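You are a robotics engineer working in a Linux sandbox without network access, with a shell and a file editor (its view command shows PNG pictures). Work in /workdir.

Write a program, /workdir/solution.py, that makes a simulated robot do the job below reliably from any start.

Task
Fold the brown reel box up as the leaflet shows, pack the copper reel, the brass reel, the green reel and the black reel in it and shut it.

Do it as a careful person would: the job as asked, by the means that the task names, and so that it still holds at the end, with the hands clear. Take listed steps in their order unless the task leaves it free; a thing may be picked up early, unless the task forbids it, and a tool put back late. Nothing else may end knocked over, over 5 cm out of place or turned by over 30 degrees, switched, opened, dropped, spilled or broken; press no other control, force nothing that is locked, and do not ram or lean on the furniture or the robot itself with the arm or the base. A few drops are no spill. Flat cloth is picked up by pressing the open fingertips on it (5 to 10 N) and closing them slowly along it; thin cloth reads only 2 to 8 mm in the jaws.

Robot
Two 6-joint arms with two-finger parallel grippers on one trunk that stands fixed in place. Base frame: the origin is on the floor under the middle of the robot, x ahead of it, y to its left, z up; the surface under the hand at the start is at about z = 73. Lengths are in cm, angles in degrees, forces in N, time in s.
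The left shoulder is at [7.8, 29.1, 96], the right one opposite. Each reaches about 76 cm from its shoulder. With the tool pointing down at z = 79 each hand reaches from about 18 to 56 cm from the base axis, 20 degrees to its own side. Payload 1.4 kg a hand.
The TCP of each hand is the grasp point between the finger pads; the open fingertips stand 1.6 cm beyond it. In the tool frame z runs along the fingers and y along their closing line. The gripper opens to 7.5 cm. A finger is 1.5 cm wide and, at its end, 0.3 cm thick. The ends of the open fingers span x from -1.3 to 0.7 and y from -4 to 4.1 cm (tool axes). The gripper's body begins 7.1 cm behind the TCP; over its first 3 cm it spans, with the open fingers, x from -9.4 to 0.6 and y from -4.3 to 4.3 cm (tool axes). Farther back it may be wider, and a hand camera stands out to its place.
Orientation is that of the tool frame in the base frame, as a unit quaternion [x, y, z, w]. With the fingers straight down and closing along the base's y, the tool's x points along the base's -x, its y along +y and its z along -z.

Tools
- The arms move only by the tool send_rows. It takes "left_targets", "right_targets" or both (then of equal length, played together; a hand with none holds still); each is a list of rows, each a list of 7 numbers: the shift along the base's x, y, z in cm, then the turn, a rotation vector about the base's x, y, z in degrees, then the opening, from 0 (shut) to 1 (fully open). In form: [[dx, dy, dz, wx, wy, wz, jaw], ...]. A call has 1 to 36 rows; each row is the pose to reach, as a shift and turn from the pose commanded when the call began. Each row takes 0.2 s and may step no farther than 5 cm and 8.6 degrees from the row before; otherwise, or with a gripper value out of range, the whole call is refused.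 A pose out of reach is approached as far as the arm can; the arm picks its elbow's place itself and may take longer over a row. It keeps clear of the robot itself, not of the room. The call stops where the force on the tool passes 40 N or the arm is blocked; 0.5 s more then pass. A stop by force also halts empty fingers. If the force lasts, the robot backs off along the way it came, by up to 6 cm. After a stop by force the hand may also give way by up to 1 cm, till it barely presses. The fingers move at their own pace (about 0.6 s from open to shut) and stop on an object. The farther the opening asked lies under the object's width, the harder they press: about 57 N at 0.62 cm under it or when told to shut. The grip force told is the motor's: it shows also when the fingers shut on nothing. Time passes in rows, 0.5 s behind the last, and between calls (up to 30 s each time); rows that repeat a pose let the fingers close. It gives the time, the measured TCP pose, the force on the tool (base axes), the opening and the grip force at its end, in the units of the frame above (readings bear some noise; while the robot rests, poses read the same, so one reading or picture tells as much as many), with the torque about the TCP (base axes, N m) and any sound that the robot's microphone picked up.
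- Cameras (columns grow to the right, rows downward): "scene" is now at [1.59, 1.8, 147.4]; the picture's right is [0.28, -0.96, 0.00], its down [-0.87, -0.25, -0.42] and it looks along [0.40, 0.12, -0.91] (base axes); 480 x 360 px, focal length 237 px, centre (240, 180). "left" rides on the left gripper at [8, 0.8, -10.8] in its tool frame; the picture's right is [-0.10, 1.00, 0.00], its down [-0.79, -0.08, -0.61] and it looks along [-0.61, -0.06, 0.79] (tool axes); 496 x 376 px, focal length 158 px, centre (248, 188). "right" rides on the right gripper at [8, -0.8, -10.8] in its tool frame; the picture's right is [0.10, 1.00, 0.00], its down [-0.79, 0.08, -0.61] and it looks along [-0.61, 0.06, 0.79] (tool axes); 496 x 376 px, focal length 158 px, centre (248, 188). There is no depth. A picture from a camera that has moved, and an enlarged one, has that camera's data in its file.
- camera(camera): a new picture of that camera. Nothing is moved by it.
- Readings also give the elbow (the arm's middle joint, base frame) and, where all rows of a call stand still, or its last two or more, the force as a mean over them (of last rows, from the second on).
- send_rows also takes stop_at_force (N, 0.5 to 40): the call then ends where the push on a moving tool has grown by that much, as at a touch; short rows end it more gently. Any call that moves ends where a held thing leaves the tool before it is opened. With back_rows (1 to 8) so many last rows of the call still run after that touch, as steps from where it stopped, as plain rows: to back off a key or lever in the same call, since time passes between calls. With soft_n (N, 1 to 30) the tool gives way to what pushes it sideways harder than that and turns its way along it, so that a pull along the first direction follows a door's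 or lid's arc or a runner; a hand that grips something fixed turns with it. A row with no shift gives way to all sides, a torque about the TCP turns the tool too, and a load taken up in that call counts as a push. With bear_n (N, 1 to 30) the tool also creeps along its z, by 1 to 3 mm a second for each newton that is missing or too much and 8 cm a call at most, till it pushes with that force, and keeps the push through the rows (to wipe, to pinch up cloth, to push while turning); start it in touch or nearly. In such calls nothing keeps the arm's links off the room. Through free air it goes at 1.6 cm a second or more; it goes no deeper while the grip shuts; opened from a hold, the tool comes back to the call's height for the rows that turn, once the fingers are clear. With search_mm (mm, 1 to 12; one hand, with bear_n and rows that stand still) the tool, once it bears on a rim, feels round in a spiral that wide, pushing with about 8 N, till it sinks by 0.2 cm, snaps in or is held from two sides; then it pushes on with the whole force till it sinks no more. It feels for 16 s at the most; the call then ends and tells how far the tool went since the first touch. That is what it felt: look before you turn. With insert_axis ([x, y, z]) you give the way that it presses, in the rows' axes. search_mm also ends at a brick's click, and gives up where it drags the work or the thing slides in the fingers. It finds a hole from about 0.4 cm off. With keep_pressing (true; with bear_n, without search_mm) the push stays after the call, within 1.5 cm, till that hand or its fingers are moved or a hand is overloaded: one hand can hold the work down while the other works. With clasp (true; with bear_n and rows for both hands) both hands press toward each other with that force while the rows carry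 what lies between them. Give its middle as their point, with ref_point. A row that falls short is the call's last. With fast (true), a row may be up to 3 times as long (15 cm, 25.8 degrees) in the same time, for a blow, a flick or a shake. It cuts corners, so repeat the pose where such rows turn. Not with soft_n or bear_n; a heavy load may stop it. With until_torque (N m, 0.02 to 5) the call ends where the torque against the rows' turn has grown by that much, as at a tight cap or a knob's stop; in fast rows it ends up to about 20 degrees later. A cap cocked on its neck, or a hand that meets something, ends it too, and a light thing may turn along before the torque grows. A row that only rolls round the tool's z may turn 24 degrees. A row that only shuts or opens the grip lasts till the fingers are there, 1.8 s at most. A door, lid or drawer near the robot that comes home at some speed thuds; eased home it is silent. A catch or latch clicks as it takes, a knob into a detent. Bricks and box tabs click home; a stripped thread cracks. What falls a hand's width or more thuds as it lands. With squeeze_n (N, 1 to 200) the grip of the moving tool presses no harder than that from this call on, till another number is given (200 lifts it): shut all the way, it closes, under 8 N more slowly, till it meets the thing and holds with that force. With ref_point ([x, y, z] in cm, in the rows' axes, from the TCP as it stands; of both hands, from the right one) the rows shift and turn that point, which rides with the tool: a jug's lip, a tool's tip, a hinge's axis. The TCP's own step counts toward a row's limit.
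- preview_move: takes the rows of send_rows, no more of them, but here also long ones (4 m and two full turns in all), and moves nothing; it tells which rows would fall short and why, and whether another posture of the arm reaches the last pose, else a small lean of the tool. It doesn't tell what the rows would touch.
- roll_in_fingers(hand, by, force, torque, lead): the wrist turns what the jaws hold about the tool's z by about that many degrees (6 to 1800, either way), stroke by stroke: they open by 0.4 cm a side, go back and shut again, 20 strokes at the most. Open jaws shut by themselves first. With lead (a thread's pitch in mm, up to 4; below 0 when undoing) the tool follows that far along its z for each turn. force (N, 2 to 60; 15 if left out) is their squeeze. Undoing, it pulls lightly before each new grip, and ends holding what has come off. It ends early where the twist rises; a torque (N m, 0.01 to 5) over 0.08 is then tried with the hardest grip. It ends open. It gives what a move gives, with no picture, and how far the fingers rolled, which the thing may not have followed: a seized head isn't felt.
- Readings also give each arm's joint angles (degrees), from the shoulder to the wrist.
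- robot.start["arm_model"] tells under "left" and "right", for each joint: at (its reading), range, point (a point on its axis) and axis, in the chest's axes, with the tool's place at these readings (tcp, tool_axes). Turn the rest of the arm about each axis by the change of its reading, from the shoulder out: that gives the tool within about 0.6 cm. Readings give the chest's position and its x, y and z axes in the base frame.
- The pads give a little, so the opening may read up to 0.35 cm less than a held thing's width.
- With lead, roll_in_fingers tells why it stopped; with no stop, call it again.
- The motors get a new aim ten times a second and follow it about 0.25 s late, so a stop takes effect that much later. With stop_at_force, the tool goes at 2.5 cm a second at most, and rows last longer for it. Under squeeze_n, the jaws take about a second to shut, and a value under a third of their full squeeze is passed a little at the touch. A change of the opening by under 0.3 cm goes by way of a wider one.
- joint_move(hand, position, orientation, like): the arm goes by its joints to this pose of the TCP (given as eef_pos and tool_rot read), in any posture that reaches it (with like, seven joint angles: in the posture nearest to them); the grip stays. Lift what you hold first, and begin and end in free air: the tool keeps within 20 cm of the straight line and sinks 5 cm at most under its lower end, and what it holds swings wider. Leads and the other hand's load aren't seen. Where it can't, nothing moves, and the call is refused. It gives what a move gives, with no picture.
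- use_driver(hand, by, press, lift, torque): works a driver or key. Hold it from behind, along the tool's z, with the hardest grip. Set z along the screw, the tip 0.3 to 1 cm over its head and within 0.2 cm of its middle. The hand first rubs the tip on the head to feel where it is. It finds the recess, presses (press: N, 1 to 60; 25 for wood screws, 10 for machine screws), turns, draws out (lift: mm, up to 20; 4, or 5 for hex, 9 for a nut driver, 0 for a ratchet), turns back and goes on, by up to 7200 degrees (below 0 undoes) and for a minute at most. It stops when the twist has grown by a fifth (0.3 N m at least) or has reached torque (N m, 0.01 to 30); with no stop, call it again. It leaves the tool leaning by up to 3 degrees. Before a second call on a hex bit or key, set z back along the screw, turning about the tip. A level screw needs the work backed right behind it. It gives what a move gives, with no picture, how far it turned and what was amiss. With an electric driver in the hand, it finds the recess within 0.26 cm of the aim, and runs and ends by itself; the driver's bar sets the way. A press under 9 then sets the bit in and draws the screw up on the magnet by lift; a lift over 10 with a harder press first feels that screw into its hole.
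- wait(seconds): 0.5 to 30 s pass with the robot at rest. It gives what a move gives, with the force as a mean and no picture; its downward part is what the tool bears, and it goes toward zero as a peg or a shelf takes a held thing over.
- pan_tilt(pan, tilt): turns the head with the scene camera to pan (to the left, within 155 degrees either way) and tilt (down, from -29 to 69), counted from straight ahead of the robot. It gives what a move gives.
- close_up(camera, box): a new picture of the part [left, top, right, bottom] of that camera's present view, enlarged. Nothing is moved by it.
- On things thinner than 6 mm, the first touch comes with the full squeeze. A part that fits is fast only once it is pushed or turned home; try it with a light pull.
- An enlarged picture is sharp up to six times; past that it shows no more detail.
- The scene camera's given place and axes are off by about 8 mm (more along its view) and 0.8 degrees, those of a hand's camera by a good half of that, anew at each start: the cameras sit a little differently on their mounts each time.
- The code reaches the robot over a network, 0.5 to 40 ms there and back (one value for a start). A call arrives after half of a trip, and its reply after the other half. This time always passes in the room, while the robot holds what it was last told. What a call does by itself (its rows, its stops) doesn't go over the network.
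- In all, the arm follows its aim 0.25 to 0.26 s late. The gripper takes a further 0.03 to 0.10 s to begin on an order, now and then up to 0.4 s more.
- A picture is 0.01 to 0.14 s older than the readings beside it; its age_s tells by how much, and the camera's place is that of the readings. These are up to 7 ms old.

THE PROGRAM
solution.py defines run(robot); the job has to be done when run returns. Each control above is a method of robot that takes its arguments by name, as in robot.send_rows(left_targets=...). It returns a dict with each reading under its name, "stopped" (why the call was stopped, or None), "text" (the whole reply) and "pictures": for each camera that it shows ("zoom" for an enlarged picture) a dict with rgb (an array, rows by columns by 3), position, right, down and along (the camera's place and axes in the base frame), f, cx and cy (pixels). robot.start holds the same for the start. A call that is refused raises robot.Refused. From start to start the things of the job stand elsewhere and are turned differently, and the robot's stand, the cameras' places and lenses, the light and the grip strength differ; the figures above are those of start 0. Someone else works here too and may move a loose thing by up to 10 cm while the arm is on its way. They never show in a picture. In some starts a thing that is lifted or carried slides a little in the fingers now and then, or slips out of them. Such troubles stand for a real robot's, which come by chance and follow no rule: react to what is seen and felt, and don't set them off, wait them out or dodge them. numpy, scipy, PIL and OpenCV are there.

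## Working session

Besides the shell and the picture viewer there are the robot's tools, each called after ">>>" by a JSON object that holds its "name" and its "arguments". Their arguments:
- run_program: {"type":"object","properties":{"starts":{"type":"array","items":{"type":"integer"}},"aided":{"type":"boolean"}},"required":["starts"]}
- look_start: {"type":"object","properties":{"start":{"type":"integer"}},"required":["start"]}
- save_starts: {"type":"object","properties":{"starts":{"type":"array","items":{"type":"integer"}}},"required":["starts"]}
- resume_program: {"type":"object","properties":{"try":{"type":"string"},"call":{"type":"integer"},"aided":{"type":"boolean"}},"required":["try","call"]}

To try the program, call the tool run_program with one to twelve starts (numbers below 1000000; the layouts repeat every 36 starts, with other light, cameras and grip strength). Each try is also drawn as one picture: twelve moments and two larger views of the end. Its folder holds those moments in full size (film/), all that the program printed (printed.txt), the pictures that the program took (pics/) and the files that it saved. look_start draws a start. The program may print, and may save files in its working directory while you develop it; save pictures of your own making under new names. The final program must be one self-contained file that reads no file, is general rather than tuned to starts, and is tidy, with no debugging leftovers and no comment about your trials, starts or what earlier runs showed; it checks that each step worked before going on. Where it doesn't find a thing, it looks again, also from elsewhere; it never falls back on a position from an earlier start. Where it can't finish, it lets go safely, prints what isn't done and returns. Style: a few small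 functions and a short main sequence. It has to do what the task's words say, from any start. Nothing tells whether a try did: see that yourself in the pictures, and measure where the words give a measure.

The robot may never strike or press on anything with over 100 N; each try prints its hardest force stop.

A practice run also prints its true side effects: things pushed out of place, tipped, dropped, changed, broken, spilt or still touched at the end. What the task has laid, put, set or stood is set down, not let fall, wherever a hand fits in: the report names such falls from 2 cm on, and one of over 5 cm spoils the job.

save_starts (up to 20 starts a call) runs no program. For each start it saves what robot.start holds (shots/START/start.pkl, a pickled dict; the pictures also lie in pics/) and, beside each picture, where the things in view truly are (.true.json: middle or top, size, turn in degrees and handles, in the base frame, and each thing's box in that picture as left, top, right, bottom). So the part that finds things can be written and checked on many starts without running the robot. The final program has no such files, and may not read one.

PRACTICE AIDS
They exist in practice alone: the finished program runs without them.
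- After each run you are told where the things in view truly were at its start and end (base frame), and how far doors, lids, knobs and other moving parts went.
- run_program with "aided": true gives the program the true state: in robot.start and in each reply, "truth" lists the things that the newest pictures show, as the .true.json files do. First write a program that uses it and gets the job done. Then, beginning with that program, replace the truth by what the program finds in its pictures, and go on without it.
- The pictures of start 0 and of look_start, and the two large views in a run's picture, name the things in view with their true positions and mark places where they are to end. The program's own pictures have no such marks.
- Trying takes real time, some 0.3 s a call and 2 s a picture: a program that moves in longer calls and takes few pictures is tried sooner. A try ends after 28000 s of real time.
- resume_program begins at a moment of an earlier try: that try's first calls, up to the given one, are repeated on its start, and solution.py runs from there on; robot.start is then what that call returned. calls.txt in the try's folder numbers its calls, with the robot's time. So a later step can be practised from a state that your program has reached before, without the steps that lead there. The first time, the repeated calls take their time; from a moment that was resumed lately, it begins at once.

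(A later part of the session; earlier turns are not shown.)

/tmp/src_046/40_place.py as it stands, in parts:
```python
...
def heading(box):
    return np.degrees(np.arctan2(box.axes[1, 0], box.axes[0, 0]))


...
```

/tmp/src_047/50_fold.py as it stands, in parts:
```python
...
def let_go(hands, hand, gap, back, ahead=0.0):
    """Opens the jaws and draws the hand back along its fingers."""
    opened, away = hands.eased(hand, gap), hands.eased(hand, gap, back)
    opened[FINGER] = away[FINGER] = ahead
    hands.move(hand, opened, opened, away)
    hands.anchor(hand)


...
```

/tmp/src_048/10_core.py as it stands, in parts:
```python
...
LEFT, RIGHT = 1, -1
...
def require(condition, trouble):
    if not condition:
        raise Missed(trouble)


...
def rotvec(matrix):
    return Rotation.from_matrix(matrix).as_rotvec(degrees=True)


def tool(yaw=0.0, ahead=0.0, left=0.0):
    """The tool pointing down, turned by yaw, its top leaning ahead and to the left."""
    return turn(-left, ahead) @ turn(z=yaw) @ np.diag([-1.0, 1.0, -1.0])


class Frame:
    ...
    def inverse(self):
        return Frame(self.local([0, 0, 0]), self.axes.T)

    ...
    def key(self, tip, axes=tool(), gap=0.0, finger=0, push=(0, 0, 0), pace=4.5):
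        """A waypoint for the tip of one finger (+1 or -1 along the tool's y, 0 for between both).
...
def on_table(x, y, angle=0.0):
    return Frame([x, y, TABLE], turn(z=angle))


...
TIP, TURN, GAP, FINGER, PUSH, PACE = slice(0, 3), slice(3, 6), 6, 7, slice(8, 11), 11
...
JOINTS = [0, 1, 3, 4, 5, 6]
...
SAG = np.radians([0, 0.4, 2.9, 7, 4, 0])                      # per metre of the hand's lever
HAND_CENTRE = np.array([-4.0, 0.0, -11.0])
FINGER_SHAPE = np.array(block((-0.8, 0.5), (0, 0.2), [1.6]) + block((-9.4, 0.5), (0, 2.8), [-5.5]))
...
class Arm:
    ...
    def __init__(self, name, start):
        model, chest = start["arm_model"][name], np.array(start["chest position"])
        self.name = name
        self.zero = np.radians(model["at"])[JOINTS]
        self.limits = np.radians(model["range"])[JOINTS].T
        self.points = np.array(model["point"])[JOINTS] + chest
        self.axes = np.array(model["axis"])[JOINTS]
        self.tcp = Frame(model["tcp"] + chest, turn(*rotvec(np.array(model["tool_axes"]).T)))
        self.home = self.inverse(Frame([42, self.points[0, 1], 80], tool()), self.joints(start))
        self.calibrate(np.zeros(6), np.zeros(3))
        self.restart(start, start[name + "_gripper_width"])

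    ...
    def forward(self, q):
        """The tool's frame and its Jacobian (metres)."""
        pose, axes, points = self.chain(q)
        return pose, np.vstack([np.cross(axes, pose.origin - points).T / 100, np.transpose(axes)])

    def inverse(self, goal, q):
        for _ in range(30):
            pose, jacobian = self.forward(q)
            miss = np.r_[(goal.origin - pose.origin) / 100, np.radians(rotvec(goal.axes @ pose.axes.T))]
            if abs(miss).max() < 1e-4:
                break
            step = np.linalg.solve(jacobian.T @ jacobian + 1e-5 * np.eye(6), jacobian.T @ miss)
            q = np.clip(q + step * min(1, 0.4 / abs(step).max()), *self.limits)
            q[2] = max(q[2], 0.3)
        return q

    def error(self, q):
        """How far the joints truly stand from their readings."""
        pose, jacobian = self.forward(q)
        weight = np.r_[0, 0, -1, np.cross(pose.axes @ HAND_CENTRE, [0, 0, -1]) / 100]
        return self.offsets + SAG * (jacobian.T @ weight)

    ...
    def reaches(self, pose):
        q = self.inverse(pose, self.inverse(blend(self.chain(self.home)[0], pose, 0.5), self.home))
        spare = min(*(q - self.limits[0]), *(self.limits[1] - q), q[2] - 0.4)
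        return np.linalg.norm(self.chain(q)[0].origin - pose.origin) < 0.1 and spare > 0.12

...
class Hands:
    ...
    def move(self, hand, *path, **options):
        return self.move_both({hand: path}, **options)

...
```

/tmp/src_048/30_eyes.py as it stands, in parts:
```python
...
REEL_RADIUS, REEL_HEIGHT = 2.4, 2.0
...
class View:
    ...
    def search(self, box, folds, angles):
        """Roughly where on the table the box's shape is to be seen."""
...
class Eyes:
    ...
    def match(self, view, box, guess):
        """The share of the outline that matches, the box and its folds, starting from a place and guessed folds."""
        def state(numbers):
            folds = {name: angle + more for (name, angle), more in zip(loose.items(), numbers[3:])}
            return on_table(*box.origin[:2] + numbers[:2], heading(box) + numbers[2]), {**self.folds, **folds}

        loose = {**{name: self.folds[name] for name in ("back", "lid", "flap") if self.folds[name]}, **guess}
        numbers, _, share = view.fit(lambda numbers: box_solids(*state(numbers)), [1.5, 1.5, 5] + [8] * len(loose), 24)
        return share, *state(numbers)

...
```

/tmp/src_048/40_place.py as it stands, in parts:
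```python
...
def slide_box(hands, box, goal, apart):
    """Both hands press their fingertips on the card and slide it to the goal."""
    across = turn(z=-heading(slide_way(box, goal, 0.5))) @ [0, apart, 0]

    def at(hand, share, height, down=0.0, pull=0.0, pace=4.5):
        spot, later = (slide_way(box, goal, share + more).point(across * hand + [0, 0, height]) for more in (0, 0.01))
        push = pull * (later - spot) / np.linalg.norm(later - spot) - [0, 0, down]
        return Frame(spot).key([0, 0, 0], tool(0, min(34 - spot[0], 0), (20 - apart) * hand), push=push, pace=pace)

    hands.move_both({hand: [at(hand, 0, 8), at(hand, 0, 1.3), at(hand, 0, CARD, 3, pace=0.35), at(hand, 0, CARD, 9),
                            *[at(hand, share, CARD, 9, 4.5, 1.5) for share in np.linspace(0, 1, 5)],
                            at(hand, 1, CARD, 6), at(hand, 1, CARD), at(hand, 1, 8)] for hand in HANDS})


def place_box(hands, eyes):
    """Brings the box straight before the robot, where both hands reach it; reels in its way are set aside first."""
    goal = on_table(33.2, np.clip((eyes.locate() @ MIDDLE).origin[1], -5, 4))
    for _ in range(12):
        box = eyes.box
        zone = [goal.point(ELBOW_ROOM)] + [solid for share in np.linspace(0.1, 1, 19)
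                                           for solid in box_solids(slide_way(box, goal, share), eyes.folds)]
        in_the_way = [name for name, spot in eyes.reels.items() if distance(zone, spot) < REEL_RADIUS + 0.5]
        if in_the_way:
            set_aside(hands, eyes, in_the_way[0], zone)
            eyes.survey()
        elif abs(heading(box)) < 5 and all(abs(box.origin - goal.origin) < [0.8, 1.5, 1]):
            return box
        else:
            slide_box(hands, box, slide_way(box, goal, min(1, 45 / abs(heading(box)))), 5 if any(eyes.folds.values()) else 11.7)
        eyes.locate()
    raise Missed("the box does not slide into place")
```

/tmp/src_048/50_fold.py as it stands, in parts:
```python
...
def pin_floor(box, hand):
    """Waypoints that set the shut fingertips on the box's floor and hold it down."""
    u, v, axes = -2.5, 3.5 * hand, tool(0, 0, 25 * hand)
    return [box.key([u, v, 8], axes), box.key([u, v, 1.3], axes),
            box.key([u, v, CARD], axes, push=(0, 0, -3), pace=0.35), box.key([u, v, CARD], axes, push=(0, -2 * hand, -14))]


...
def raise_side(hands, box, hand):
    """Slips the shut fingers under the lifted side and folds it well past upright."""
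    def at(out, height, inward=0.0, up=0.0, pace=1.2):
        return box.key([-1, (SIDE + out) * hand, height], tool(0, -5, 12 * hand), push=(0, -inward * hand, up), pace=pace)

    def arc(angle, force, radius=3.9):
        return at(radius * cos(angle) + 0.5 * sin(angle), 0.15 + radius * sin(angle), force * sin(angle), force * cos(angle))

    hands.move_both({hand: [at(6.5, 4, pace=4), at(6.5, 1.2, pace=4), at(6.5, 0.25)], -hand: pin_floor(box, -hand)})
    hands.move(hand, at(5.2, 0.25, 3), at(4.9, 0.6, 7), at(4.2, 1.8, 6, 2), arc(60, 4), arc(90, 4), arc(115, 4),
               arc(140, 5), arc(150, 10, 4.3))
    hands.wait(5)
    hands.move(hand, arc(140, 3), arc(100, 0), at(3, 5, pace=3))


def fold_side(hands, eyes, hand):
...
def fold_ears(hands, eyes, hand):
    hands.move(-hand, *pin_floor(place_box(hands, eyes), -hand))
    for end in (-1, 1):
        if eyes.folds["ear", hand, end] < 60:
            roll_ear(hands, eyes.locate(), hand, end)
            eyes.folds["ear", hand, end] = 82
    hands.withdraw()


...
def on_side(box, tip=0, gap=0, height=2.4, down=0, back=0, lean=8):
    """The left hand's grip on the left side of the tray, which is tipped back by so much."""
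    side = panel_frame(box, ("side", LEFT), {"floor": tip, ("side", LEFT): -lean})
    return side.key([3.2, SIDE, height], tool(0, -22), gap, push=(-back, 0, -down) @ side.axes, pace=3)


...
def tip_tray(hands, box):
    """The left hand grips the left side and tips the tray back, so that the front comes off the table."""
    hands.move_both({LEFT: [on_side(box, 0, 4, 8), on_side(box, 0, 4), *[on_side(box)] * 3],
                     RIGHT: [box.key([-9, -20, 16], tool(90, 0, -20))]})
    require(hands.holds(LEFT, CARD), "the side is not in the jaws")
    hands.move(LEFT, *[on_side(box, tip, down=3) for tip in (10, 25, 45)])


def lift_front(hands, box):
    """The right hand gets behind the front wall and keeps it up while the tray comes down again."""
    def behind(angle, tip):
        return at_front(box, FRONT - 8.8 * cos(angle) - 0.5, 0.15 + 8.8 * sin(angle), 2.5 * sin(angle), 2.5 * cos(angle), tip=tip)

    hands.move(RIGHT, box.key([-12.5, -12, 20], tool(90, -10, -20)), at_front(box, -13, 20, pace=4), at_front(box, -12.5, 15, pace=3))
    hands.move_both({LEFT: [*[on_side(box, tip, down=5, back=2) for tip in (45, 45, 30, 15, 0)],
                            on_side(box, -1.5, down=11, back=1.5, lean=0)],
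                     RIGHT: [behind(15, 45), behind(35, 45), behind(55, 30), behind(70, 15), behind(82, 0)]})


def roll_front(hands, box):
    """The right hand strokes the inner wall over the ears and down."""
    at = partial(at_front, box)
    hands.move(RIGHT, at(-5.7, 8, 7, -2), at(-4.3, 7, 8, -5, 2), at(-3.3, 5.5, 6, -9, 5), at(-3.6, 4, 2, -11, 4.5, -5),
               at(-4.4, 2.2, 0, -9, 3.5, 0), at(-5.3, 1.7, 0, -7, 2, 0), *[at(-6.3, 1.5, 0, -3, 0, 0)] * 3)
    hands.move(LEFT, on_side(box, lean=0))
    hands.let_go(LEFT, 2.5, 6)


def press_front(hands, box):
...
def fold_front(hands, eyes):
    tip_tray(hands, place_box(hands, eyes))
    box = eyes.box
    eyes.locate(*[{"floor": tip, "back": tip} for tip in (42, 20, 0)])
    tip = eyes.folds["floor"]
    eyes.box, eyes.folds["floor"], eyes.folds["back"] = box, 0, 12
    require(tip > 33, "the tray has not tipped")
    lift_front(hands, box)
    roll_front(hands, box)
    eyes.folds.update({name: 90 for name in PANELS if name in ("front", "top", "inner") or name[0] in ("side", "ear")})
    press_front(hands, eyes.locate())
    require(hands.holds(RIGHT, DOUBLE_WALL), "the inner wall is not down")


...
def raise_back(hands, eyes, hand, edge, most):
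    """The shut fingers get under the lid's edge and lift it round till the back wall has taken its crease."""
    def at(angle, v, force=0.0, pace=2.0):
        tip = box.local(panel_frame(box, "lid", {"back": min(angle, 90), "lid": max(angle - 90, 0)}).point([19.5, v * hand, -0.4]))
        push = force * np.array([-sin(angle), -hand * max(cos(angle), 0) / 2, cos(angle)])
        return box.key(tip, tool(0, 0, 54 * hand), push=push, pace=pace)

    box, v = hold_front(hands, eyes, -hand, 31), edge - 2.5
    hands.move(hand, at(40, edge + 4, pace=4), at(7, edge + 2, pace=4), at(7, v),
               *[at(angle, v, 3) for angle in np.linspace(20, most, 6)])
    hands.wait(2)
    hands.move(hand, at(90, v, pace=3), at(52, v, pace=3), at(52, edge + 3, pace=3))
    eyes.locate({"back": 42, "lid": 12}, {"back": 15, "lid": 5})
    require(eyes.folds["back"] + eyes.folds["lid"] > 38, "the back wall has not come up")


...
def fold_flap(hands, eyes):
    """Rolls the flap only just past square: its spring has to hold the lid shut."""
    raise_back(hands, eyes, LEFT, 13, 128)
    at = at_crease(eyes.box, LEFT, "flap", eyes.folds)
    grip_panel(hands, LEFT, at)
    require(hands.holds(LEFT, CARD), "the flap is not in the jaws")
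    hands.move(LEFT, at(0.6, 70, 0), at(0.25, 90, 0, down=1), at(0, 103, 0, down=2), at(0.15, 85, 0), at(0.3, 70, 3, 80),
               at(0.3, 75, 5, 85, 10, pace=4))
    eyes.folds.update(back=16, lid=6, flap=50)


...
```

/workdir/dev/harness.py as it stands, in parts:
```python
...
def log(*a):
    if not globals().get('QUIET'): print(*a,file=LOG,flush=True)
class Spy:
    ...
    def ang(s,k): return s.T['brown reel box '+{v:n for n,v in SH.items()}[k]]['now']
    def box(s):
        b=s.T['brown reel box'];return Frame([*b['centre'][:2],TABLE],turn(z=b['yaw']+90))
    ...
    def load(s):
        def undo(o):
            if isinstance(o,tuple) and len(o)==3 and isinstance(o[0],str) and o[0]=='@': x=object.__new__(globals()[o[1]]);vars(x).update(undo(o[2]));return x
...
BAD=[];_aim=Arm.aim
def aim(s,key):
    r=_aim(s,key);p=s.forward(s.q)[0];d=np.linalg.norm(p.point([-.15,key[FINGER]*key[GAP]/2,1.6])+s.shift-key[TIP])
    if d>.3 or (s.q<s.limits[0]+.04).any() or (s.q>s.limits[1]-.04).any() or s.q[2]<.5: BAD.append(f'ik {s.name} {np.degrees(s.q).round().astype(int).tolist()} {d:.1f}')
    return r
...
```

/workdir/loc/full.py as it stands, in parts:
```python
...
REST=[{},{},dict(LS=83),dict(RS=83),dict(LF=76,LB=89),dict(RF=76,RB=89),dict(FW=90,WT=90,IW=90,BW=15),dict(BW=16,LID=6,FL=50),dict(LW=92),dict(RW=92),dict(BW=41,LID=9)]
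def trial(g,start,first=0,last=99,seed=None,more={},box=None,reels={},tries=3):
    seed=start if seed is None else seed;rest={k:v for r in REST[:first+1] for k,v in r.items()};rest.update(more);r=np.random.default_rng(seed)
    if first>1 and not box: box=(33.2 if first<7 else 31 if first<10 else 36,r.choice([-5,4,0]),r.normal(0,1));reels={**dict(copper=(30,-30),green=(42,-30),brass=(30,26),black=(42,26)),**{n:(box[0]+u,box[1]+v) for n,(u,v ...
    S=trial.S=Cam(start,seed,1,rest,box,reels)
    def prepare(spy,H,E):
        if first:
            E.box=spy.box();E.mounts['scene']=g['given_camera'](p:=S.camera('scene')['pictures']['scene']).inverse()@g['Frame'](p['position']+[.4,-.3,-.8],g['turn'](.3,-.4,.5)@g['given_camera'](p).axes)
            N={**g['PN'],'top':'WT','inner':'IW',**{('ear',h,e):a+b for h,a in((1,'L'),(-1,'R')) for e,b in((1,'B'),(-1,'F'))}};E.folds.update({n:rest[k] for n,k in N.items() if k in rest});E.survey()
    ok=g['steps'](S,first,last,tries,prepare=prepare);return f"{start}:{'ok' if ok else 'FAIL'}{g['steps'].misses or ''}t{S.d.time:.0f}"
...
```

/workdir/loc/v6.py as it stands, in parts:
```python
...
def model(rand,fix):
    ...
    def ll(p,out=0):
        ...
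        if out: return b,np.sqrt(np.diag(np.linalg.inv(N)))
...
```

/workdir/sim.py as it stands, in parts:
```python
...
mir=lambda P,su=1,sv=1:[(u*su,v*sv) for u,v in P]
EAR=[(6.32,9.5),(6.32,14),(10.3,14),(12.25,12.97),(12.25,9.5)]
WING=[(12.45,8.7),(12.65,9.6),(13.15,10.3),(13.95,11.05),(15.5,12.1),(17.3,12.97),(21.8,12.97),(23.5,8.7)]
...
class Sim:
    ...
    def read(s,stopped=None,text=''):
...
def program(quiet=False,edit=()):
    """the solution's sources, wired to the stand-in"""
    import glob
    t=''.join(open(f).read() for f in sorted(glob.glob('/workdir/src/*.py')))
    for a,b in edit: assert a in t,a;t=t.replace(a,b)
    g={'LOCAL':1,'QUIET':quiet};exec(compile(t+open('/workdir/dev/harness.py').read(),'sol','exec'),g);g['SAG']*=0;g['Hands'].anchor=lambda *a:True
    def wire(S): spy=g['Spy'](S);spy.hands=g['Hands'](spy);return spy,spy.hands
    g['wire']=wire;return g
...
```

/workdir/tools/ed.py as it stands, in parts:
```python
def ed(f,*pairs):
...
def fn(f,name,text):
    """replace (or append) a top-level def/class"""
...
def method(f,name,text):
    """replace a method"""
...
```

```bash
cd /workdir; PYTHONPATH=tools python3 - <<'E'
from ed import *
ed('loc/full.py',"    def prepare(spy,H,E):\n","    def prepare(spy,H,E):\n        spy.split=int(os.environ.get('SPLIT',0))\n","tries=3):","tries=int(os.environ.get('TRIES',3))):")
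E
for s in 0 1 3; do SPLIT=3 TRIES=1 python3 loc/full.py $s 5 6 ; grep "roll_front\|lift_front" /tmp/full.log | sed 's/LS:l_tip.=[0-9]*//g; s/|l [^|]*w0.3./ /' | cut -c1-200 | tail -n +4 | head -12; done;  SPLIT=2 TRIES=1 python3 loc/full.py 1 5 6 "roll_front" "views=((90,3),),span=28,at=(-3,0,7)"
```

```text
0:FAIL['5:the inner wall is not down']t44 3.7766306400299072
#22 lift_front.3 t=16 FW=8 WT=5 IW=5  /57 |r F10 w-0.05   IW:r_tipn=2
#23 lift_front.6 t=17 box(35.8,-0.0,5.1;3/46) LS=85 FW=23 WT=8 IW=7 LW=2  /57 |r F9 w-0.05 IW:r_tipn=3  
#24 lift_front.9 t=18 box(34.9,-0.1,4.0;3/35) RS=82 RF=78 LF=81 FW=45 WT=7 IW=5 BW=35  /57 |r F5 w-0.05 IW:r_tipn=2   FW:LF=2
#25 lift_front.12 t=19 box(33.9,-0.1,2.3;2/20) RS=80 LS=82 RF=83 LF=84 FW=63 BW=20 LW=0  /57 |r F6 w-0.05 IW:r_tipn=2  
#26 lift_front.15 t=20 box(33.4,-0.1,0.6;1/5) RF=87 LF=87 FW=78 BW=18  /57 |r F6 w-0.05 IW:r_tipn=2  
#27 lift_front.18 t=21 box(33.4,-0.0,0.0;2/0) LS=89 LF=89 FW=82  /57 |r e0.9,0.2,0.4 F6 w-0.05 IW:r_tipn=2  
#28 roll_front.3 t=22 RS=82 RF=94 FW=91 WT=44 IW=10 |r F10 w0.98 FW:LF=6 IW:r_tipn=5  
#29 roll_front.6 t=23 RS=90 RF=89 FW=84 WT=98 IW=8 |r F13 w4.98 FW:LF=4 IW:r_tipn=3   IW:r_tipp=10 IW:RF=6 IW:LF=2
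#30 roll_front.9 t=24 FW=89 WT=103 IW=53 |r F13 w3.97 IW:LF=16 IW:RF=16 IW:r_tipp=20   LF:WT=13 RF:WT=12
#31 roll_front.12 t=25 |r F11 w0.98 LF:WT=8 RF:WT=8 IW:LF=4 IW:RF=4 IW:r_tipp=7   IW:r_finp=6
#32 roll_front.15 t=26 |r e2.2,0.6,0.7 F8 w-0.05 LF:WT=4 RF:WT=4 IW:LF=2 IW:RF=2 IW:r_tipp=4   IW:r_finp=2
#33 roll_front.3 t=27  /57 LF:WT=4 RF:WT=4 IW:LF=2 IW:RF=2 IW:r_tipp=4 IW:r_finp=2  
1:FAIL['5:the inner wall is not down']t45 4.0080249309539795
#21 lift_front.3 t=16 FW=8 WT=5 IW=4  /57 |r F10 w-0.05   IW:r_tipn=2
#22 lift_front.6 t=17 box(35.9,4.0,5.1;5/46) LS=85 FW=22 WT=8 IW=7  /57 |r F10 w-0.05 IW:r_tipn=3  
#23 lift_front.9 t=18 box(35.1,3.9,4.1;5/35) RF=77 LF=81 FW=41 BW=35  /57 |r F5 w-0.05 IW:r_tipn=4  
#24 lift_front.12 t=19 box(34.1,3.8,2.3;3/20) RS=81 LS=82 RF=82 LF=83 FW=60 IW=5 BW=20  /57 |r F6 w-0.05 IW:r_tipn=3  
#25 lift_front.15 t=20 box(33.6,3.8,0.6;3/5) RF=86 LF=86 FW=74 WT=6 BW=19  /57 |r F6 w-0.05 IW:r_tipn=3  
#26 lift_front.18 t=20 box(33.6,3.9,0.0;4/0) LS=89 LF=88 FW=78  /57 |r e0.5,0.2,0.3 F5 w-0.05 IW:r_tipn=3  
#27 roll_front.3 t=21 RS=83 RF=94 LF=90 FW=91 WT=41 IW=10 |r F11 w0.98 FW:LF=6 IW:r_tipn=6  
#28 roll_front.6 t=22 RS=87 RF=92 WT=66 IW=3 |r F19 w4.99 FW:LF=6 IW:r_tipn=7   WT:r_tipp=8 IW:r_tipp=20
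#29 roll_front.9 t=23 WT=73 IW=-1 |r F35 w4.22/20 FW:LF=3 IW:r_tipp=36   IW:r_tipn=24
#30 roll_front.12 t=24 RF=90 WT=77 IW=-5 |r F43 w3.01/57 IW:r_tipp=67 IW:r_tipn=54  
#31 roll_front.15 t=25 |r e5.5,0.2,5.1 F42 w2.89/57 IW:r_tipp=69 IW:r_tipn=54  
#32 roll_front.3 t=26  /57 IW:r_tipp=72 IW:r_tipn=53  
3:FAIL['5:stopped: the force passed it']t32 2.622408866882324
#22 lift_front.3 t=16 FW=8 WT=5 IW=4 LID=0  /57 |r F8 w-0.05   IW:r_tipn=3
#23 lift_front.6 t=17 box(36.1,0.0,5.2;2/46) LS=87 FW=22 WT=8 IW=7 LW=2  /57 |r F8 w-0.05 IW:r_tipn=3  
#24 lift_front.9 t=18 box(35.1,-0.0,4.0;1/35) LS=85 LF=80 FW=40 BW=35  /57 |r F5 w-0.05 IW:r_tipn=3   FW:LF=2
#25 lift_front.12 t=19 box(34.2,0.1,2.3;0/20) RS=80 LS=83 RF=82 LF=83 FW=59 BW=20 LW=-0  /57 |r F6 w-0.05 IW:r_tipn=3  
#26 lift_front.15 t=20 box(33.7,0.2,0.6;-0/5) RF=86 LF=86 FW=73  /57 |r F6 w-0.05 IW:r_tipn=3  
#27 lift_front.18 t=21 box(33.6,0.2,0.0;-0/0) LS=90 LF=89 FW=77 BW=18  /57 |r e0.5,0.1,0.2 F5 w-0.05 IW:r_tipn=2  
#28 roll_front.3 t=22 RS=82 RF=94 LF=90 FW=91 WT=40 IW=10 |r F10 w0.98 IW:r_tipn=6   FW:LF=7
#29 roll_front.6 t=23 RS=87 RF=92 WT=69 IW=6 |r F20 w5.00 FW:LF=5 IW:r_tipn=5   WT:r_tipp=18
#30 roll_front.9 t=24 WT=81 IW=4 |r F38 w3.99 FW:LF=4 RF:WT=2 WT:r_tipp=32 IW:r_tipn=3  
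#31 roll_front.12 t=25 RF=90 WT=78 IW=8 |r F1 w3.49 >>stopped: the force passed its limit FW:LF=2 RF:WT=2 WT:r_tipp=37 IW:r_tipn=4  
1:FAIL['5:the inner wall is not down']t51 3.7602591514587402
```

View /workdir/pics/m.png

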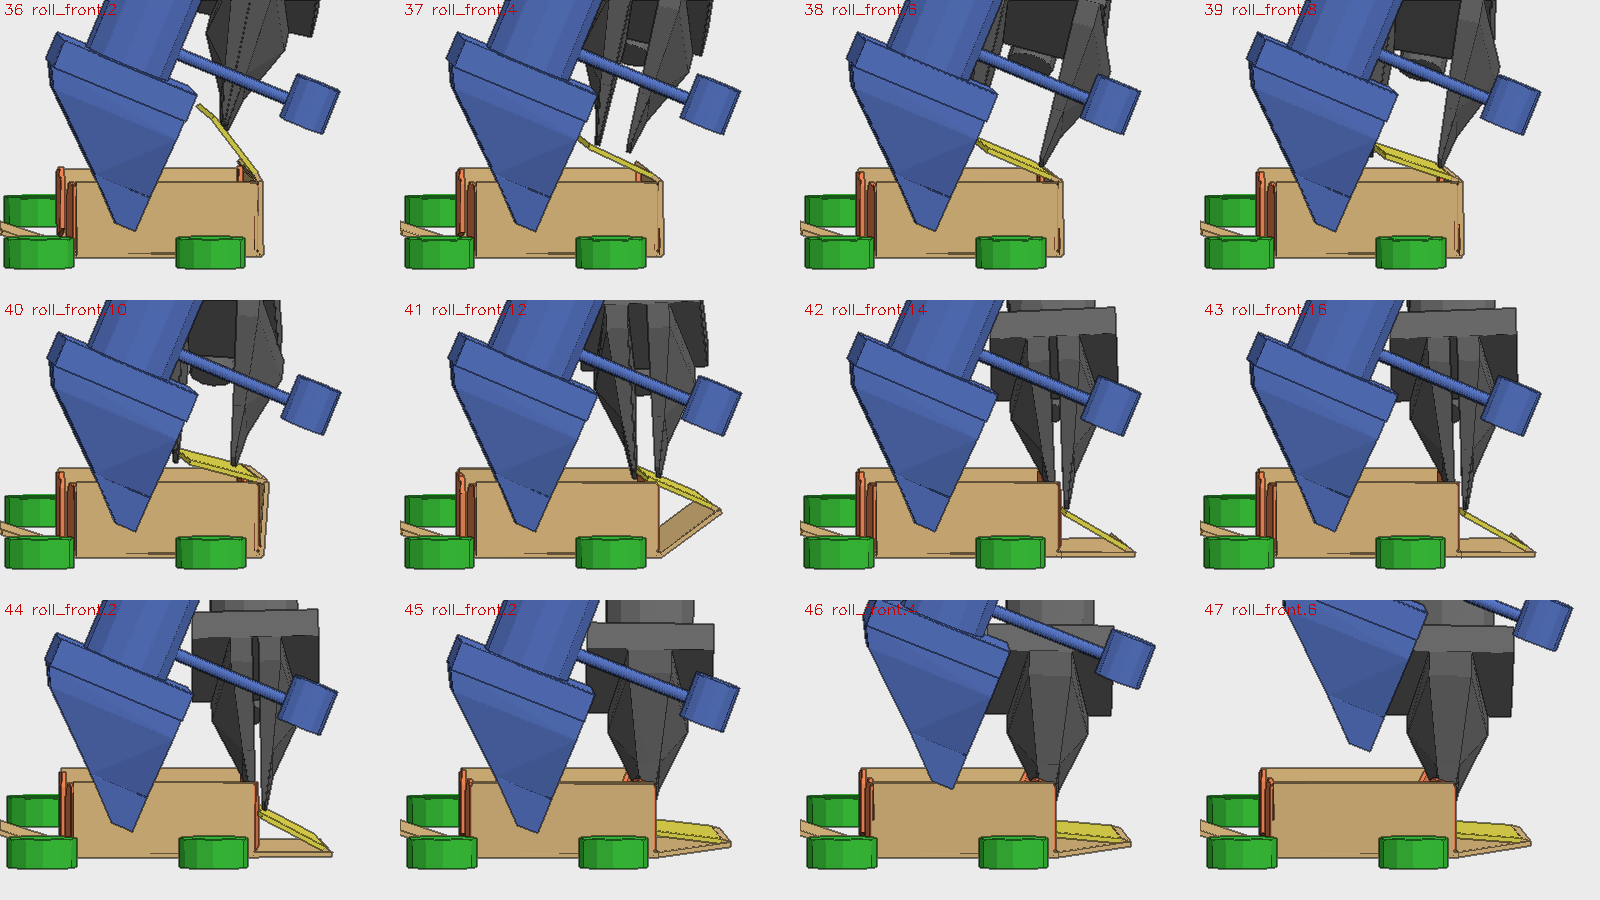

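```bash
cd /workdir; for r in runs/03[1-5]_*; do echo $r; grep -h "roll_front\|fold_front\|press_front" $r/log.txt | cut -c1-170 | head -14; done; grep -A8 "def roll_front" runs/032_*/solution.py runs/034_*/solution.py | grep "at(" | cut -c1-220
```

```text
runs/031_start0
#43 roll_front.6 t=133 |l F2 w1.79 |r F2 w0.00 
#44 roll_front.12 t=134 |l F3 w3.70 |r F2 w0.00 
#45 roll_front.18 t=137 LS=82 |l F1 w0.20/57 |r F1 w0.00 
#46 roll_front.6 t=138 box(34.9,2.1,4.3;-3/39) BW=38 |l F6 w0.20/57 
#47 roll_front.12 t=139 box(35.5,2.1,4.9;-3/45) BW=44 |l e-0.3,0.4,-0.1 F6 w0.20/57 
#48 roll_front.6 t=141 |r F3 w0.00 
#49 roll_front.12 t=142 |r F1 w0.00 
#50 roll_front.6 t=144 box(36.3,1.9,5.3;1/45) LS=87 FW=16 WT=9 IW=8 LW=2 |l F4 w0.20/57 |r F5 w0.00 
#51 roll_front.12 t=145 box(34.5,2.0,2.5;-1/20) RS=78 LS=84 RF=79 LF=83 FW=53 BW=20 |l F6 w0.22/57 |r F3 w0.00 
#52 roll_front.18 t=147 box(33.6,2.3,0.0;-2/0) RS=76 LS=88 RF=85 LF=88 FW=75 BW=18 |l e-0.6,0.2,-0.4 F13 w0.22/56 |r e0.5,0.0,0.1 F1 w0.00 >>left hand out of reach, appro
#53 roll_front.6 t=149 RS=81 RF=96 LF=90 FW=91 WT=39 IW=56 |r F9 w7.05 
#54 roll_front.12 t=151 RS=83 RF=90 FW=89 WT=30 IW=97 |r e2.6,0.5,1.5 F9 w4.54 
#55 roll_front.6 t=152 RS=85 WT=42 IW=118 |r e1.8,0.5,0.9 F10 w1.91/46 
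#56 roll_front.6 t=153 RS=87 LS=91 FW=91 WT=56 IW=123 |l e-0.7,0.2,-0.4 F15 w0.19/57 
runs/032_start0
#44 roll_front t=136 box(33.3,2.2,0.0;-3/0) RS=82 LS=82 RF=75 LF=72 RB=89 LB=89 |l F2 w0.21/57 |r F1 w0.00 
#45 roll_front t=138 box(35.4,2.0,4.9;-3/45) BW=44 |l e-0.2,0.4,-0.1 F5 w0.21/57 
#46 roll_front t=140 |r F3 w0.00 
#47 roll_front t=144 box(33.8,2.3,0.0;-1/0) RS=76 LS=88 RF=85 LF=88 FW=75 WT=7 IW=6 BW=18 |l e-0.4,0.2,-0.3 F12 w0.21/57 |r e0.6,0.1,0.3 F3 w0.00 >>left hand out of reach
#50 roll_front t=148 box(33.2,2.3,0.1;-3/0) RS=89 RF=90 LF=90 FW=89 WT=83 IW=83 |r e-1.0,-1.4,-1.3 F9 w4.45 >>right hand out of reach, : row 10 (row 10: the arm would mee
#53 roll_front t=151 box(32.7,2.3,0.0;-5/0) FW=90 WT=71 IW=110 |r e-0.4,-1.4,-0.9 F8 w0.89/57 
#54 roll_front t=152 |r e-0.3,-1.2,-0.8 F5 w0.88/57 
#55 roll_front t=153 LS=90 |l F3 w0.21/57 
#56 roll_front t=154 |l F1 w2.51 
runs/033_start0
#44 roll_front.4 t=133 box(33.4,2.1,0.0;-3/0) RS=82 LS=79 RF=75 LF=72 RB=89 LB=89 |l F1 w1.19 |r F2 w0.00 
#45 roll_front.8 t=134 |l F2 w2.52 |r F2 w0.00 
#46 roll_front.12 t=136 |l F1 w3.69 |r F1 w0.00 
#47 roll_front.16 t=138 LS=82 |l F3 w0.19/57 |r F1 w0.00 
#48 roll_front.20 t=139 |l F3 w0.19/57 |r F2 w0.00 
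#49 roll_front.4 t=140 box(34.1,2.1,2.9;-3/25) BW=24 |l F4 w0.19/57 
#50 roll_front.8 t=141 box(37.8,1.4,0.7;1/6) LS=84 BW=9 |l e0.4,0.0,-0.8 F4 w0.21/58 
#51 roll_front.4 t=142 |r F3 w0.00 
#52 roll_front.8 t=144 |r F2 w0.00 
#53 roll_front.4 t=145 |l F4 w0.21/57 |r F3 w0.00 
#54 roll_front.8 t=146 box(37.0,1.8,0.4;1/3) BW=6 |l F5 w0.21/57 |r F1 w0.00 
#55 roll_front.12 t=148 box(34.3,2.1,1.1;2/9) LS=82 FW=9 |l F9 w0.22/57 |r F2 w0.00 
#56 roll_front.16 t=149 box(33.6,1.6,0.2;-2/1) LS=80 FW=2 |l F10 w0.22/57 |r F2 w0.00 
#57 roll_front.20 t=150 LS=88 |l e-0.4,-0.5,0.4 F16 w0.20/57 |r e1.4,0.1,0.5 F1 w0.00 
runs/034_start0
#48 roll_front.4 t=146 RS=79 RF=97 LF=90 FW=91 WT=39 IW=24 |r F8 w1.97 
#49 roll_front.8 t=148 RS=90 RF=90 FW=88 WT=96 IW=35 |r F5 w4.52 
#50 roll_front.12 t=149 box(33.5,2.1,0.0;-2/0) IW=64 |r F13 w2.14/16 
#51 roll_front.16 t=150 FW=90 WT=76 IW=92 |r F26 w1.58/33 
#52 roll_front.20 t=151 RS=88 WT=70 IW=110 |r e0.2,-0.8,0.7 F3 w0.89/41 >>stopped in row 1 (right hand): the force on the tool passed its limit at 40 N  
runs/035_start0
#48 roll_front.4 t=146 RS=79 RF=97 LF=90 FW=91 WT=39 IW=24 |r F8 w1.97 
#49 roll_front.8 t=148 RS=90 RF=90 FW=88 WT=96 IW=35 |r F5 w4.52 
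#50 roll_front.12 t=149 box(33.5,2.1,0.0;-2/0) FW=90 WT=84 IW=79 |r F16 w1.90/50 
#51 roll_front.16 t=150 WT=82 IW=83 |r e1.6,-0.7,0.4 F13 w1.83/45 
#52 roll_front.4 t=152 box(33.8,2.3,0.2;-3/1) RS=88 WT=70 IW=110 |l F2 w0.20/57 
#55 press_front t=155 box(33.8,2.6,0.0;-3/0) WT=72 IW=108 |r e0.1,-0.2,0.4 F4 w0.92/11 
#56 press_front t=158 WT=77 IW=103 |l F16 w0.01 
#57 press_front t=159 WT=81 IW=99 |l e-0.2,0.4,-0.3 F29 w0.01 >>heard: click, click 
#58 press_front t=160 |r F4 w0.86/58 
#59 press_front t=162 |l e0.3,-0.1,0.4 F3 w0.01 
runs/034_start0/solution.py-    hands.move(RIGHT, at(-5.7, 8, 7, -2), at(-4.3, 7, 8, -5, 2), at(-3.3, 5.5, 6, -9, 5), at(-3.6, 4, 2, -11, 4.5, -5),
runs/034_start0/solution.py-               at(-4.8, 3.4, 0, -12, 2.5, 0), at(-5.6, 2.4, 0, -16, 1.4, 0, pace=0.5), at(-5.85, 1.4, 0, -20, 1, 0, pace=0.5))
runs/034_start0/solution.py-    hands.move(RIGHT, at(-5.85, 1.4, 0, -3, 1, 0))
```

```bash
cd /workdir; PYTHONPATH=tools python3 - <<'E'
from ed import *
ed('sim.py',"EAR=[(6.32,9.5),(6.32,14),(10.3,14),","EAR=[(6.32,9.5),(6.32,14.08),(10.3,14.08),")
E
cat > loc/f1.py <<'E'
import sys;sys.path.insert(0,'/workdir/loc');from full import *
def blind(g,sd=.15):
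    def locate(s,*G):
        spy=s.robot;S=spy.robot
        if not hasattr(S,'bias'): S.bias=g['Frame'](np.r_[S.rng.normal(0,sd,2),0],g['turn'](z=S.rng.normal(0,.5)))
        s.box=spy.box()@S.bias
        for n in(G[0] if G else ()): s.folds[n]=spy.T['brown reel box']['tilt'] if n=='floor' else spy.ang(g['PN'][n]) if n in g['PN'] else G[0][n]
        return s.box
    g['Eyes'].locate=locate;g['Eyes'].survey=lambda s:None
def front(g,seed):
    blind(g);r=np.random.default_rng(seed+5);more=dict(LS=r.uniform(77,85),RS=r.uniform(77,85),LF=r.uniform(70,82),RF=r.uniform(70,82));g['place_box']=lambda H,E:E.locate()
    t=trial(g,0,5,6,seed,more,tries=1);return ('.' if trial.S.locked else 'noclick') if 'ok' in t else f"{seed}:"+t.split("'5:")[1][:12]
A="at(-5.7, 8, 7, -2), at(-4.3, 7, 8, -5, 2), at(-3.3, 5.5, 6, -9, 5), at(-3.6, 4, 2, -11, 4.5, -5),\n               at(-4.4, 2.2, 0, -9, 3.5, 0), at(-5.3, 1.7, 0, -7, 2, 0)"
if __name__=='__main__':
    mc(front,[()]+[[(A,b)] for b in(
 "at(-5.7, 8, 7, -2), at(-4.3, 7, 7, -5, 6), at(-3.6, 5.5, 4, -9, 6.5), at(-3.6, 4, 1, -11, 6, -5), at(-4.4, 2.2, 0, -9, 4.5, 0), at(-5.3, 1.7, 0, -7, 2.5, 0)",
 "at(-5.9, 8, 5, -1), at(-4.8, 7.5, 5, -3, 5), at(-4, 5.5, 3, -9, 6), at(-4, 4, 0, -11, 6, -5), at(-4.6, 2.2, -2, -9, 5, 0), at(-5.3, 1.7, 0, -7, 3, 0)",
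 "at(-5.9, 8, 5, -1), at(-4.8, 7.5, 5, -3, 5), at(-3.7, 5.5, 2, -8, 6), at(-3.9, 4, -2, -9, 6, -5), at(-4.9, 2.2, -5, -6, 6, 0), at(-5.3, 1.7, -3, -5, 4, 0)",
 )],24)
E
time python3 loc/f1.py | cut -c1-600
```

```text
[] 0:stopped: the!stop!l_cam,plate0.9 1:the inner wa . 3:stopped: the!stop . 5:stopped: the!stop 6:the inner wa . . . 10:stopped: the!stop . 12:the inner wa . . . 16:the inner wa 17:the inner wa . . 20:stopped: the!stop!l_cam,plate0.9 21:stopped: the!stop!l_cam,plate0.9 . .
['at(-5.7, 8, 7, -2), at(-4.3, 7, 7, -5, 6), at(-3.6, 5.5, 4, -9, 6.5), at(-3.6, 4, 1, -11, 6, -5), at(-4.4, 2.2, 0, -9, 4.5, 0), at(-5.3, 1.7, 0, -7, 2.5, 0)'] . . . . . . . . . . . . . . . . . . . . . . . .
['at(-5.9, 8, 5, -1), at(-4.8, 7.5, 5, -3, 5), at(-4, 5.5, 3, -9, 6), at(-4, 4, 0, -11, 6, -5), at(-4.6, 2.2, -2, -9, 5, 0), at(-5.3, 1.7, 0, -7, 3, 0)'] . . . . . . . . . . . . . . . . . . . . . . . .
['at(-5.9, 8, 5, -1), at(-4.8, 7.5, 5, -3, 5), at(-3.7, 5.5, 2, -8, 6), at(-3.9, 4, -2, -9, 6, -5), at(-4.9, 2.2, -5, -6, 6, 0), at(-5.3, 1.7, -3, -5, 4, 0)'] .!r_finp,plate0.1 .!r_finp,plate0.8 .!r_finp,plate0.1 .!r_finp,plate-0.0 .!r_finp,plate0.2 .!r_finp,plate0.2 .!r_finp,plate0.4 .!r_finp,plate0.2 .!r_finp,plate0.2 .!r_finp,plate0.4 .!r_finp,plate0.0 .!r_finp,plate0.1 .!r_finp,plate0.5 .!r_finp,plate-0.3 .!r_finp,plate-0.2 .!r_finp,plate0.0 .!r_finp,plate1.0 .!r_finp,plate0.2 .!r_finp,plate0.1 .!r_finp,plate0.4 .!r_finp,plate0.4 .!r_finp,plate0.0 .!r_finp,plate0.6 .!r_finp,plate0.0
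real	1m29.759s
user	2m55.452s
sys	0m0.320s
```

```bash
cd /workdir; PYTHONPATH=tools python3 - <<'E'
from ed import *
fn('src/50_fold.py','roll_front','''
def roll_front(hands, box):
    """The right hand strokes the inner wall over the ears and down, its nearer finger staying outside."""
    at = partial(at_front, box)
    hands.move(RIGHT, at(-5.8, 8, 6, -1.5), at(-4.6, 7.3, 6, -4, 5.5), at(-3.8, 5.5, 4, -9, 6.3), at(-3.8, 4, 1, -11, 5.8, -3),
               at(-4.5, 2.2, 0, -9, 4.5, 0), at(-5.3, 1.7, 0, -7, 2.5, 0), *[at(-6.3, 1.5, 0, -3, 0, 0)] * 3)
    hands.move(LEFT, on_side(box, lean=0))
    hands.let_go(LEFT, 2.5, 6)
''')
ed('src/50_fold.py',"-hand: pin_floor(box, -hand)})","-hand: pin_floor(box, -hand)},\n                    squeeze_n=200)",
"    hands.move(-hand, *pin_floor(place_box(hands, eyes), -hand))\n","    if eyes.folds[\"side\", hand] < 76 and eyes.folds[\"ear\", hand, -1] < 60:\n        fold_side(hands, eyes, hand)\n    hands.move(-hand, *pin_floor(place_box(hands, eyes, 1), -hand))\n",
"tip_tray(hands, place_box(hands, eyes))","tip_tray(hands, place_box(hands, eyes, 1))",
"    lift_front(hands, box)\n    roll_front(hands, box)\n","    lift_front(hands, box)\n    eyes.locate(*[{\"front\": angle, \"inner\": angle / 6, (\"side\", LEFT): 89} for angle in (77, 30, 0)])\n    require(eyes.folds[\"front\"] > 60, \"the front wall has not come up\")\n    roll_front(hands, eyes.box)\n",
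"eyes.folds.update(back=16, lid=6, flap=50)","eyes.folds.update(back=16, lid=3, flap=50)",
"eyes.locate({\"back\": 42, \"lid\": 12}, {\"back\": 15, \"lid\": 5})\n    require(eyes.folds[\"back\"] + eyes.folds[\"lid\"] > 38,","eyes.folds[\"lid\"] = (most - 94) / 2\n    eyes.locate({\"back\": 42}, {\"back\": 10})\n    require(eyes.folds[\"back\"] > 28,",
", -5, 4)",", -7, 4)")
ed('src/30_eyes.py','''        loose = {**{name: self.folds[name] for name in ("back", "lid", "flap") if self.folds[name]}, **guess}
''','''        springy = ("back", "flap", ("side", LEFT), ("side", RIGHT))
        loose = {**{name: self.folds[name] for name in springy if self.folds[name] % 90}, **guess}
''')
ed('src/40_place.py',"CARD, 9, 4.5, 1.5)","CARD, 9, 7.5, 1.5)","def place_box(hands, eyes):","def place_box(hands, eyes, slack=0):","on_table(33.2,","on_table(33.5,",", -5, 4)",", -7, 4)",
"< REEL_RADIUS + 0.5]","< REEL_RADIUS + 0.5 - 2 * slack]","abs(heading(box)) < 5 and all(abs(box.origin - goal.origin) < [0.8, 1.5, 1])","all(abs(np.r_[heading(box), box.origin - goal.origin]) / (1 + slack) < [5, 0.7, 1.7, 1])")
ed('loc/full.py',"box=(33.2 if","box=(33.5 if","r.choice([-5,4,0])","r.choice([-8,5,0])")
E
cat > tools/sum.py <<'E'
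# usage: sum.py run [ctx] : compact view of the logs of a run's starts
import sys,glob,re
ctx=int(sys.argv[2]) if len(sys.argv)>2 else 4
for d in sorted(glob.glob('/workdir/runs/%03d_*'%int(sys.argv[1]))):
    L=open(d+'/log.txt').read().split('\n');print('=====',d[14:],[l.split()[2] for l in L if l.startswith('#')][-1]);show=set()
    for i,l in enumerate(L):
        if 'MISSED' in l: show|=set(range(i-ctx,i+1))
        if re.search('REFUSED|>>(?!heard: click)',l) or re.match('== (5|15) ',l): show.add(i)
        m=re.search(r'see (\S+) \[(.*)\] err (\S+)',l)
        if m and (max(map(float,m[2].split()))<.75 or 'tip=' not in l and max(abs(float(v))/k for v,k in zip(m[3].split(','),(.5,.5,1.6)))>1): show.add(i)
    for i in sorted(show): print(L[i][:190])
E
cat > loc/f2.py <<'E'
import sys;sys.path.insert(0,'/workdir/loc');from f1 import *
def whole(g,seed):
    blind(g);L=[];g['log']=lambda *t:L.append(' '.join(map(str,t)));g['place_box']=lambda H,E,s=0:E.locate();g['STEPS'][10:14]=[('',lambda *a:0)]*4
    box=[(32.5,-9,7),(34.8,-9,-7),(32.5,6,-7),(34.8,6,7),(32.5,-9,-7),(34.8,6,-7)][seed];t=trial(g,0,1,15,seed,box=box,reels=dict(copper=(30,-35),green=(42,-35),brass=(30,36),black=(42,36)),tries=1)
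    return f'\n{box} {t}\n'+'\n'.join(' '.join([l.split()[1]]+re.findall(r'!!ik.*?\] [\d.]+|GAP(?:-|0)\S+',l)) for l in L if re.search('!!ik|GAP(-|0)',l))
if __name__=='__main__': mc(whole,n=6)
E
python3 loc/f2.py
```

```text
[] 
(32.5, -9, 7) 0:FAIL['4:the ear is not in the jaws']t105
roll_ear GAP0.5,l_finn,plate
roll_ear GAP-1.1,l_cam,plate
roll_ear GAP-0.5,l_cam,plate
fold_ears GAP0.8,l_cam,plate
roll_ear !!ik right [22, 24, 131, 47, 63, -118] 1.2 GAP0.8,l_cam,plate
roll_ear !!ik right [22, 22, 134, 40, 59, -118] 0.2 GAP0.8,l_cam,plate 
(34.8, -9, -7) 0:FAIL['5:stopped: the force passed it']t135
withdraw !!ik left [47, 60, 31, 88, 89, -52] 0.1
roll_ear !!ik right [23, 22, 134, 40, 59, -118] 0.2
roll_ear !!ik right [29, 25, 125, 29, 88, -118] 0.1
tip_tray !!ik left [32, 86, 17, 88, 73, 29] 2.3
withdraw !!ik left [30, 93, 17, 88, 74, 28] 13.7
withdraw !!ik left [30, 72, 35, 87, 74, 28] 4.5
withdraw !!ik left [27, 54, 45, 88, 77, 25] 0.0 
(32.5, 6, -7) 0:FAIL['3:the ear is not in the jaws']t68
roll_ear !!ik left [25, 25, 130, 46, 62, -118] 0.9
roll_ear !!ik left [25, 22, 133, 38, 58, -116] 0.0 
(34.8, 6, 7) 0:FAIL['4:stopped: the force passed it']t110
roll_ear !!ik left [24, 13, 133, 47, 58, -116] 0.0
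roll_ear !!ik right [40, 40, 102, 53, 59, -118] 0.2
roll_ear !!ik right [34, 90, 17, 88, 88, 20] 8.9
withdraw !!ik right [32, 83, 17, 88, 87, 27] 12.8
withdraw !!ik right [32, 67, 36, 84, 87, 26] 5.3
withdraw !!ik right [30, 58, 33, 88, 88, 25] 1.0 
(32.5, -9, -7) 0:FAIL['5:stopped: the force passed it']t134
withdraw !!ik left [49, 59, 33, 87, 89, -52] 0.0
roll_ear !!ik right [24, 18, 140, 35, 58, -117] 0.0
roll_ear GAP-0.6,r_cam,plate
roll_ear GAP0.1,r_cam,plate
tip_tray !!ik left [34, 83, 35, 85, 74, 27] 7.2
withdraw !!ik left [34, 86, 17, 88, 77, 28] 8.6
withdraw !!ik left [32, 68, 28, 88, 77, 27] 2.5
withdraw !!ik left [32, 72, 17, 88, 77, 27] 4.6 
(34.8, 6, -7) 0:FAIL['3:the ear is not in the jaws']t68
roll_ear !!ik left [23, 29, 122, 51, 63, -118] 1.2
roll_ear !!ik left [23, 27, 125, 43, 59, -118] 0.1
```

```bash
cd /workdir; PYTHONPATH=tools python3 - <<'E'
from ed import *
method('src/10_core.py','inverse(self, goal, q)','') if 0 else None
s=open('src/10_core.py').read()
a=s.index("    def inverse(self, goal, q):");b=s.index("    def error(self, q):")
s=s[:a]+'''    def solve(self, goal, q):
        """The joint angles for a pose. Where a joint is at its end, the tool's turn gives way and its place is kept."""
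        low, high = self.limits + self.offsets + [[0.04], [-0.04]]
        for _ in range(30):
            pose, jacobian = self.forward(q)
            miss = np.r_[(goal.origin - pose.origin) / 100, np.radians(rotvec(goal.axes @ pose.axes.T)) / 30]
            jacobian[3:] /= 30
            for _ in range(3):
                step = np.linalg.solve(jacobian.T @ jacobian + 1e-6 * np.eye(6), jacobian.T @ miss)
                jacobian[:, (q <= low) & (step < 0) | (q >= high) & (step > 0)] = 0
            if abs(step).max() < 3e-4:
                break
            q = np.clip(q + step * min(1, 0.4 / abs(step).max()), low, high)
        return q

'''+s[b:]
s=s.replace("self.inverse(","self.solve(").replace("        self.limits = np.radians(model[\"range\"])[JOINTS].T\n","        self.limits, self.offsets = np.radians(model[\"range\"])[JOINTS].T, np.zeros(6)\n        self.limits[0, 2] = LEAST_ELBOW_BEND\n")
s=s.replace(", q[2] - 0.4)",")").replace("HAND_CENTRE = ","LEAST_ELBOW_BEND = np.radians(25)\nHAND_CENTRE = ")
open('src/10_core.py','w').write(s)
ed('dev/harness.py',"if d>.3 or (s.q<s.limits[0]+.04).any() or (s.q>s.limits[1]-.04).any() or s.q[2]<.5: BAD.append(f'ik {s.name} {np.degrees(s.q).round().astype(int).tolist()} {d:.1f}')",
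"a=np.linalg.norm(rotvec(p.axes@tool(*key[TURN]).T))\n    if d>.3 or a>2: BAD.append((a,f'ik {s.name[0]} {np.degrees(s.q).round().astype(int).tolist()} {a:.0f}/{d:.1f}'))","BAD[-1]","max(BAD)[1]")
ed('loc/f2.py',r"[\d.]+|GAP",r"[\d./]+|GAP")
E
python3 -c "
import pickle;d=pickle.load(open('shots/0/start.pkl','rb'));print(d['arm_model']['left']['range'],d['arm_model']['right']['range'])"; python3 loc/f2.py
```

```text
[[-148.0, 173.0], [-88.0, 118.0], [0.0, 0.0], [2.0, 175.0], [-88.0, 88.0], [2.0, 178.0], [-118.0, 118.0]] [[-148.0, 173.0], [-88.0, 118.0], [0.0, 0.0], [2.0, 175.0], [-88.0, 88.0], [2.0, 178.0], [-118.0, 118.0]]
[] 
(32.5, -9, 7) 0:FAIL['6:the flap is not in the jaws']t171
raise_side GAP0.8,l_cam,plate
raise_side GAP0.8,l_cam,plate
raise_side GAP0.8,l_cam,plate
roll_ear GAP0.2,l_finn,plate
roll_ear GAP-1.5,l_cam,plate
roll_ear GAP-1.0,l_cam,plate
fold_ears GAP0.8,l_cam,plate
roll_ear !!ik r [25, 11, 134, 49, 70, -116] 16/0.2 GAP0.8,l_cam,plate
roll_ear !!ik r [26, 21, 134, 38, 62, -116] 7/0.1 GAP0.8,l_cam,plate
roll_ear GAP0.8,l_cam,plate
roll_ear GAP0.8,l_cam,plate
roll_ear !!ik r [33, 27, 122, 30, 93, -116] 10/0.1 GAP0.8,l_cam,plate
roll_ear !!ik r [32, 27, 122, 30, 91, -116] 6/0.0 GAP0.8,l_cam,plate
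press_front GAP0.5,l_cam,plate
press_front GAP0.5,l_cam,plate
press_front GAP0.9,l_cam,plate 
(34.8, -9, -7) 0:FAIL['5:stopped: the force passed it']t138
roll_ear !!ik r [21, 10, 136, 47, 63, -116] 7/0.1
tip_tray !!ik l [31, 79, 27, 86, 73, 36] 10/0.4
withdraw !!ik l [31, 71, 27, 86, 73, 29] 10/0.8
withdraw !!ik l [32, 61, 27, 86, 88, 23] 24/6.0
withdraw !!ik l [30, 62, 27, 86, 75, 23] 10/0.9 
(32.5, 6, -7) 0:FAIL['6:the flap is not in the jaws']t171
roll_ear !!ik l [25, 12, 133, 49, 68, -116] 14/0.2
roll_ear !!ik l [26, 22, 132, 39, 61, -116] 5/0.1
roll_ear !!ik l [32, 27, 122, 30, 91, -116] 5/0.0 
(34.8, 6, 7) 0:FAIL['6:the flap is not in the jaws']t172
roll_ear !!ik r [39, 31, 106, 56, 62, -116] 7/0.1
roll_ear !!ik r [46, 45, 90, 44, 90, -116] 4/0.0 
(32.5, -9, -7) 0:FAIL['3:stopped: the force passed it']t80
withdraw !!ik l [42, 60, 27, 83, 89, -6] 8/0.2 
(34.8, 6, -7) 0:okt265
roll_ear !!ik l [24, 17, 126, 52, 70, -116] 17/0.2
roll_ear !!ik l [25, 26, 126, 42, 63, -116] 8/0.1
roll_ear !!ik l [28, 31, 115, 33, 90, -116] 3/0.0
withdraw !!ik r [44, 60, 31, 86, 89, -50] 3/0.1
```

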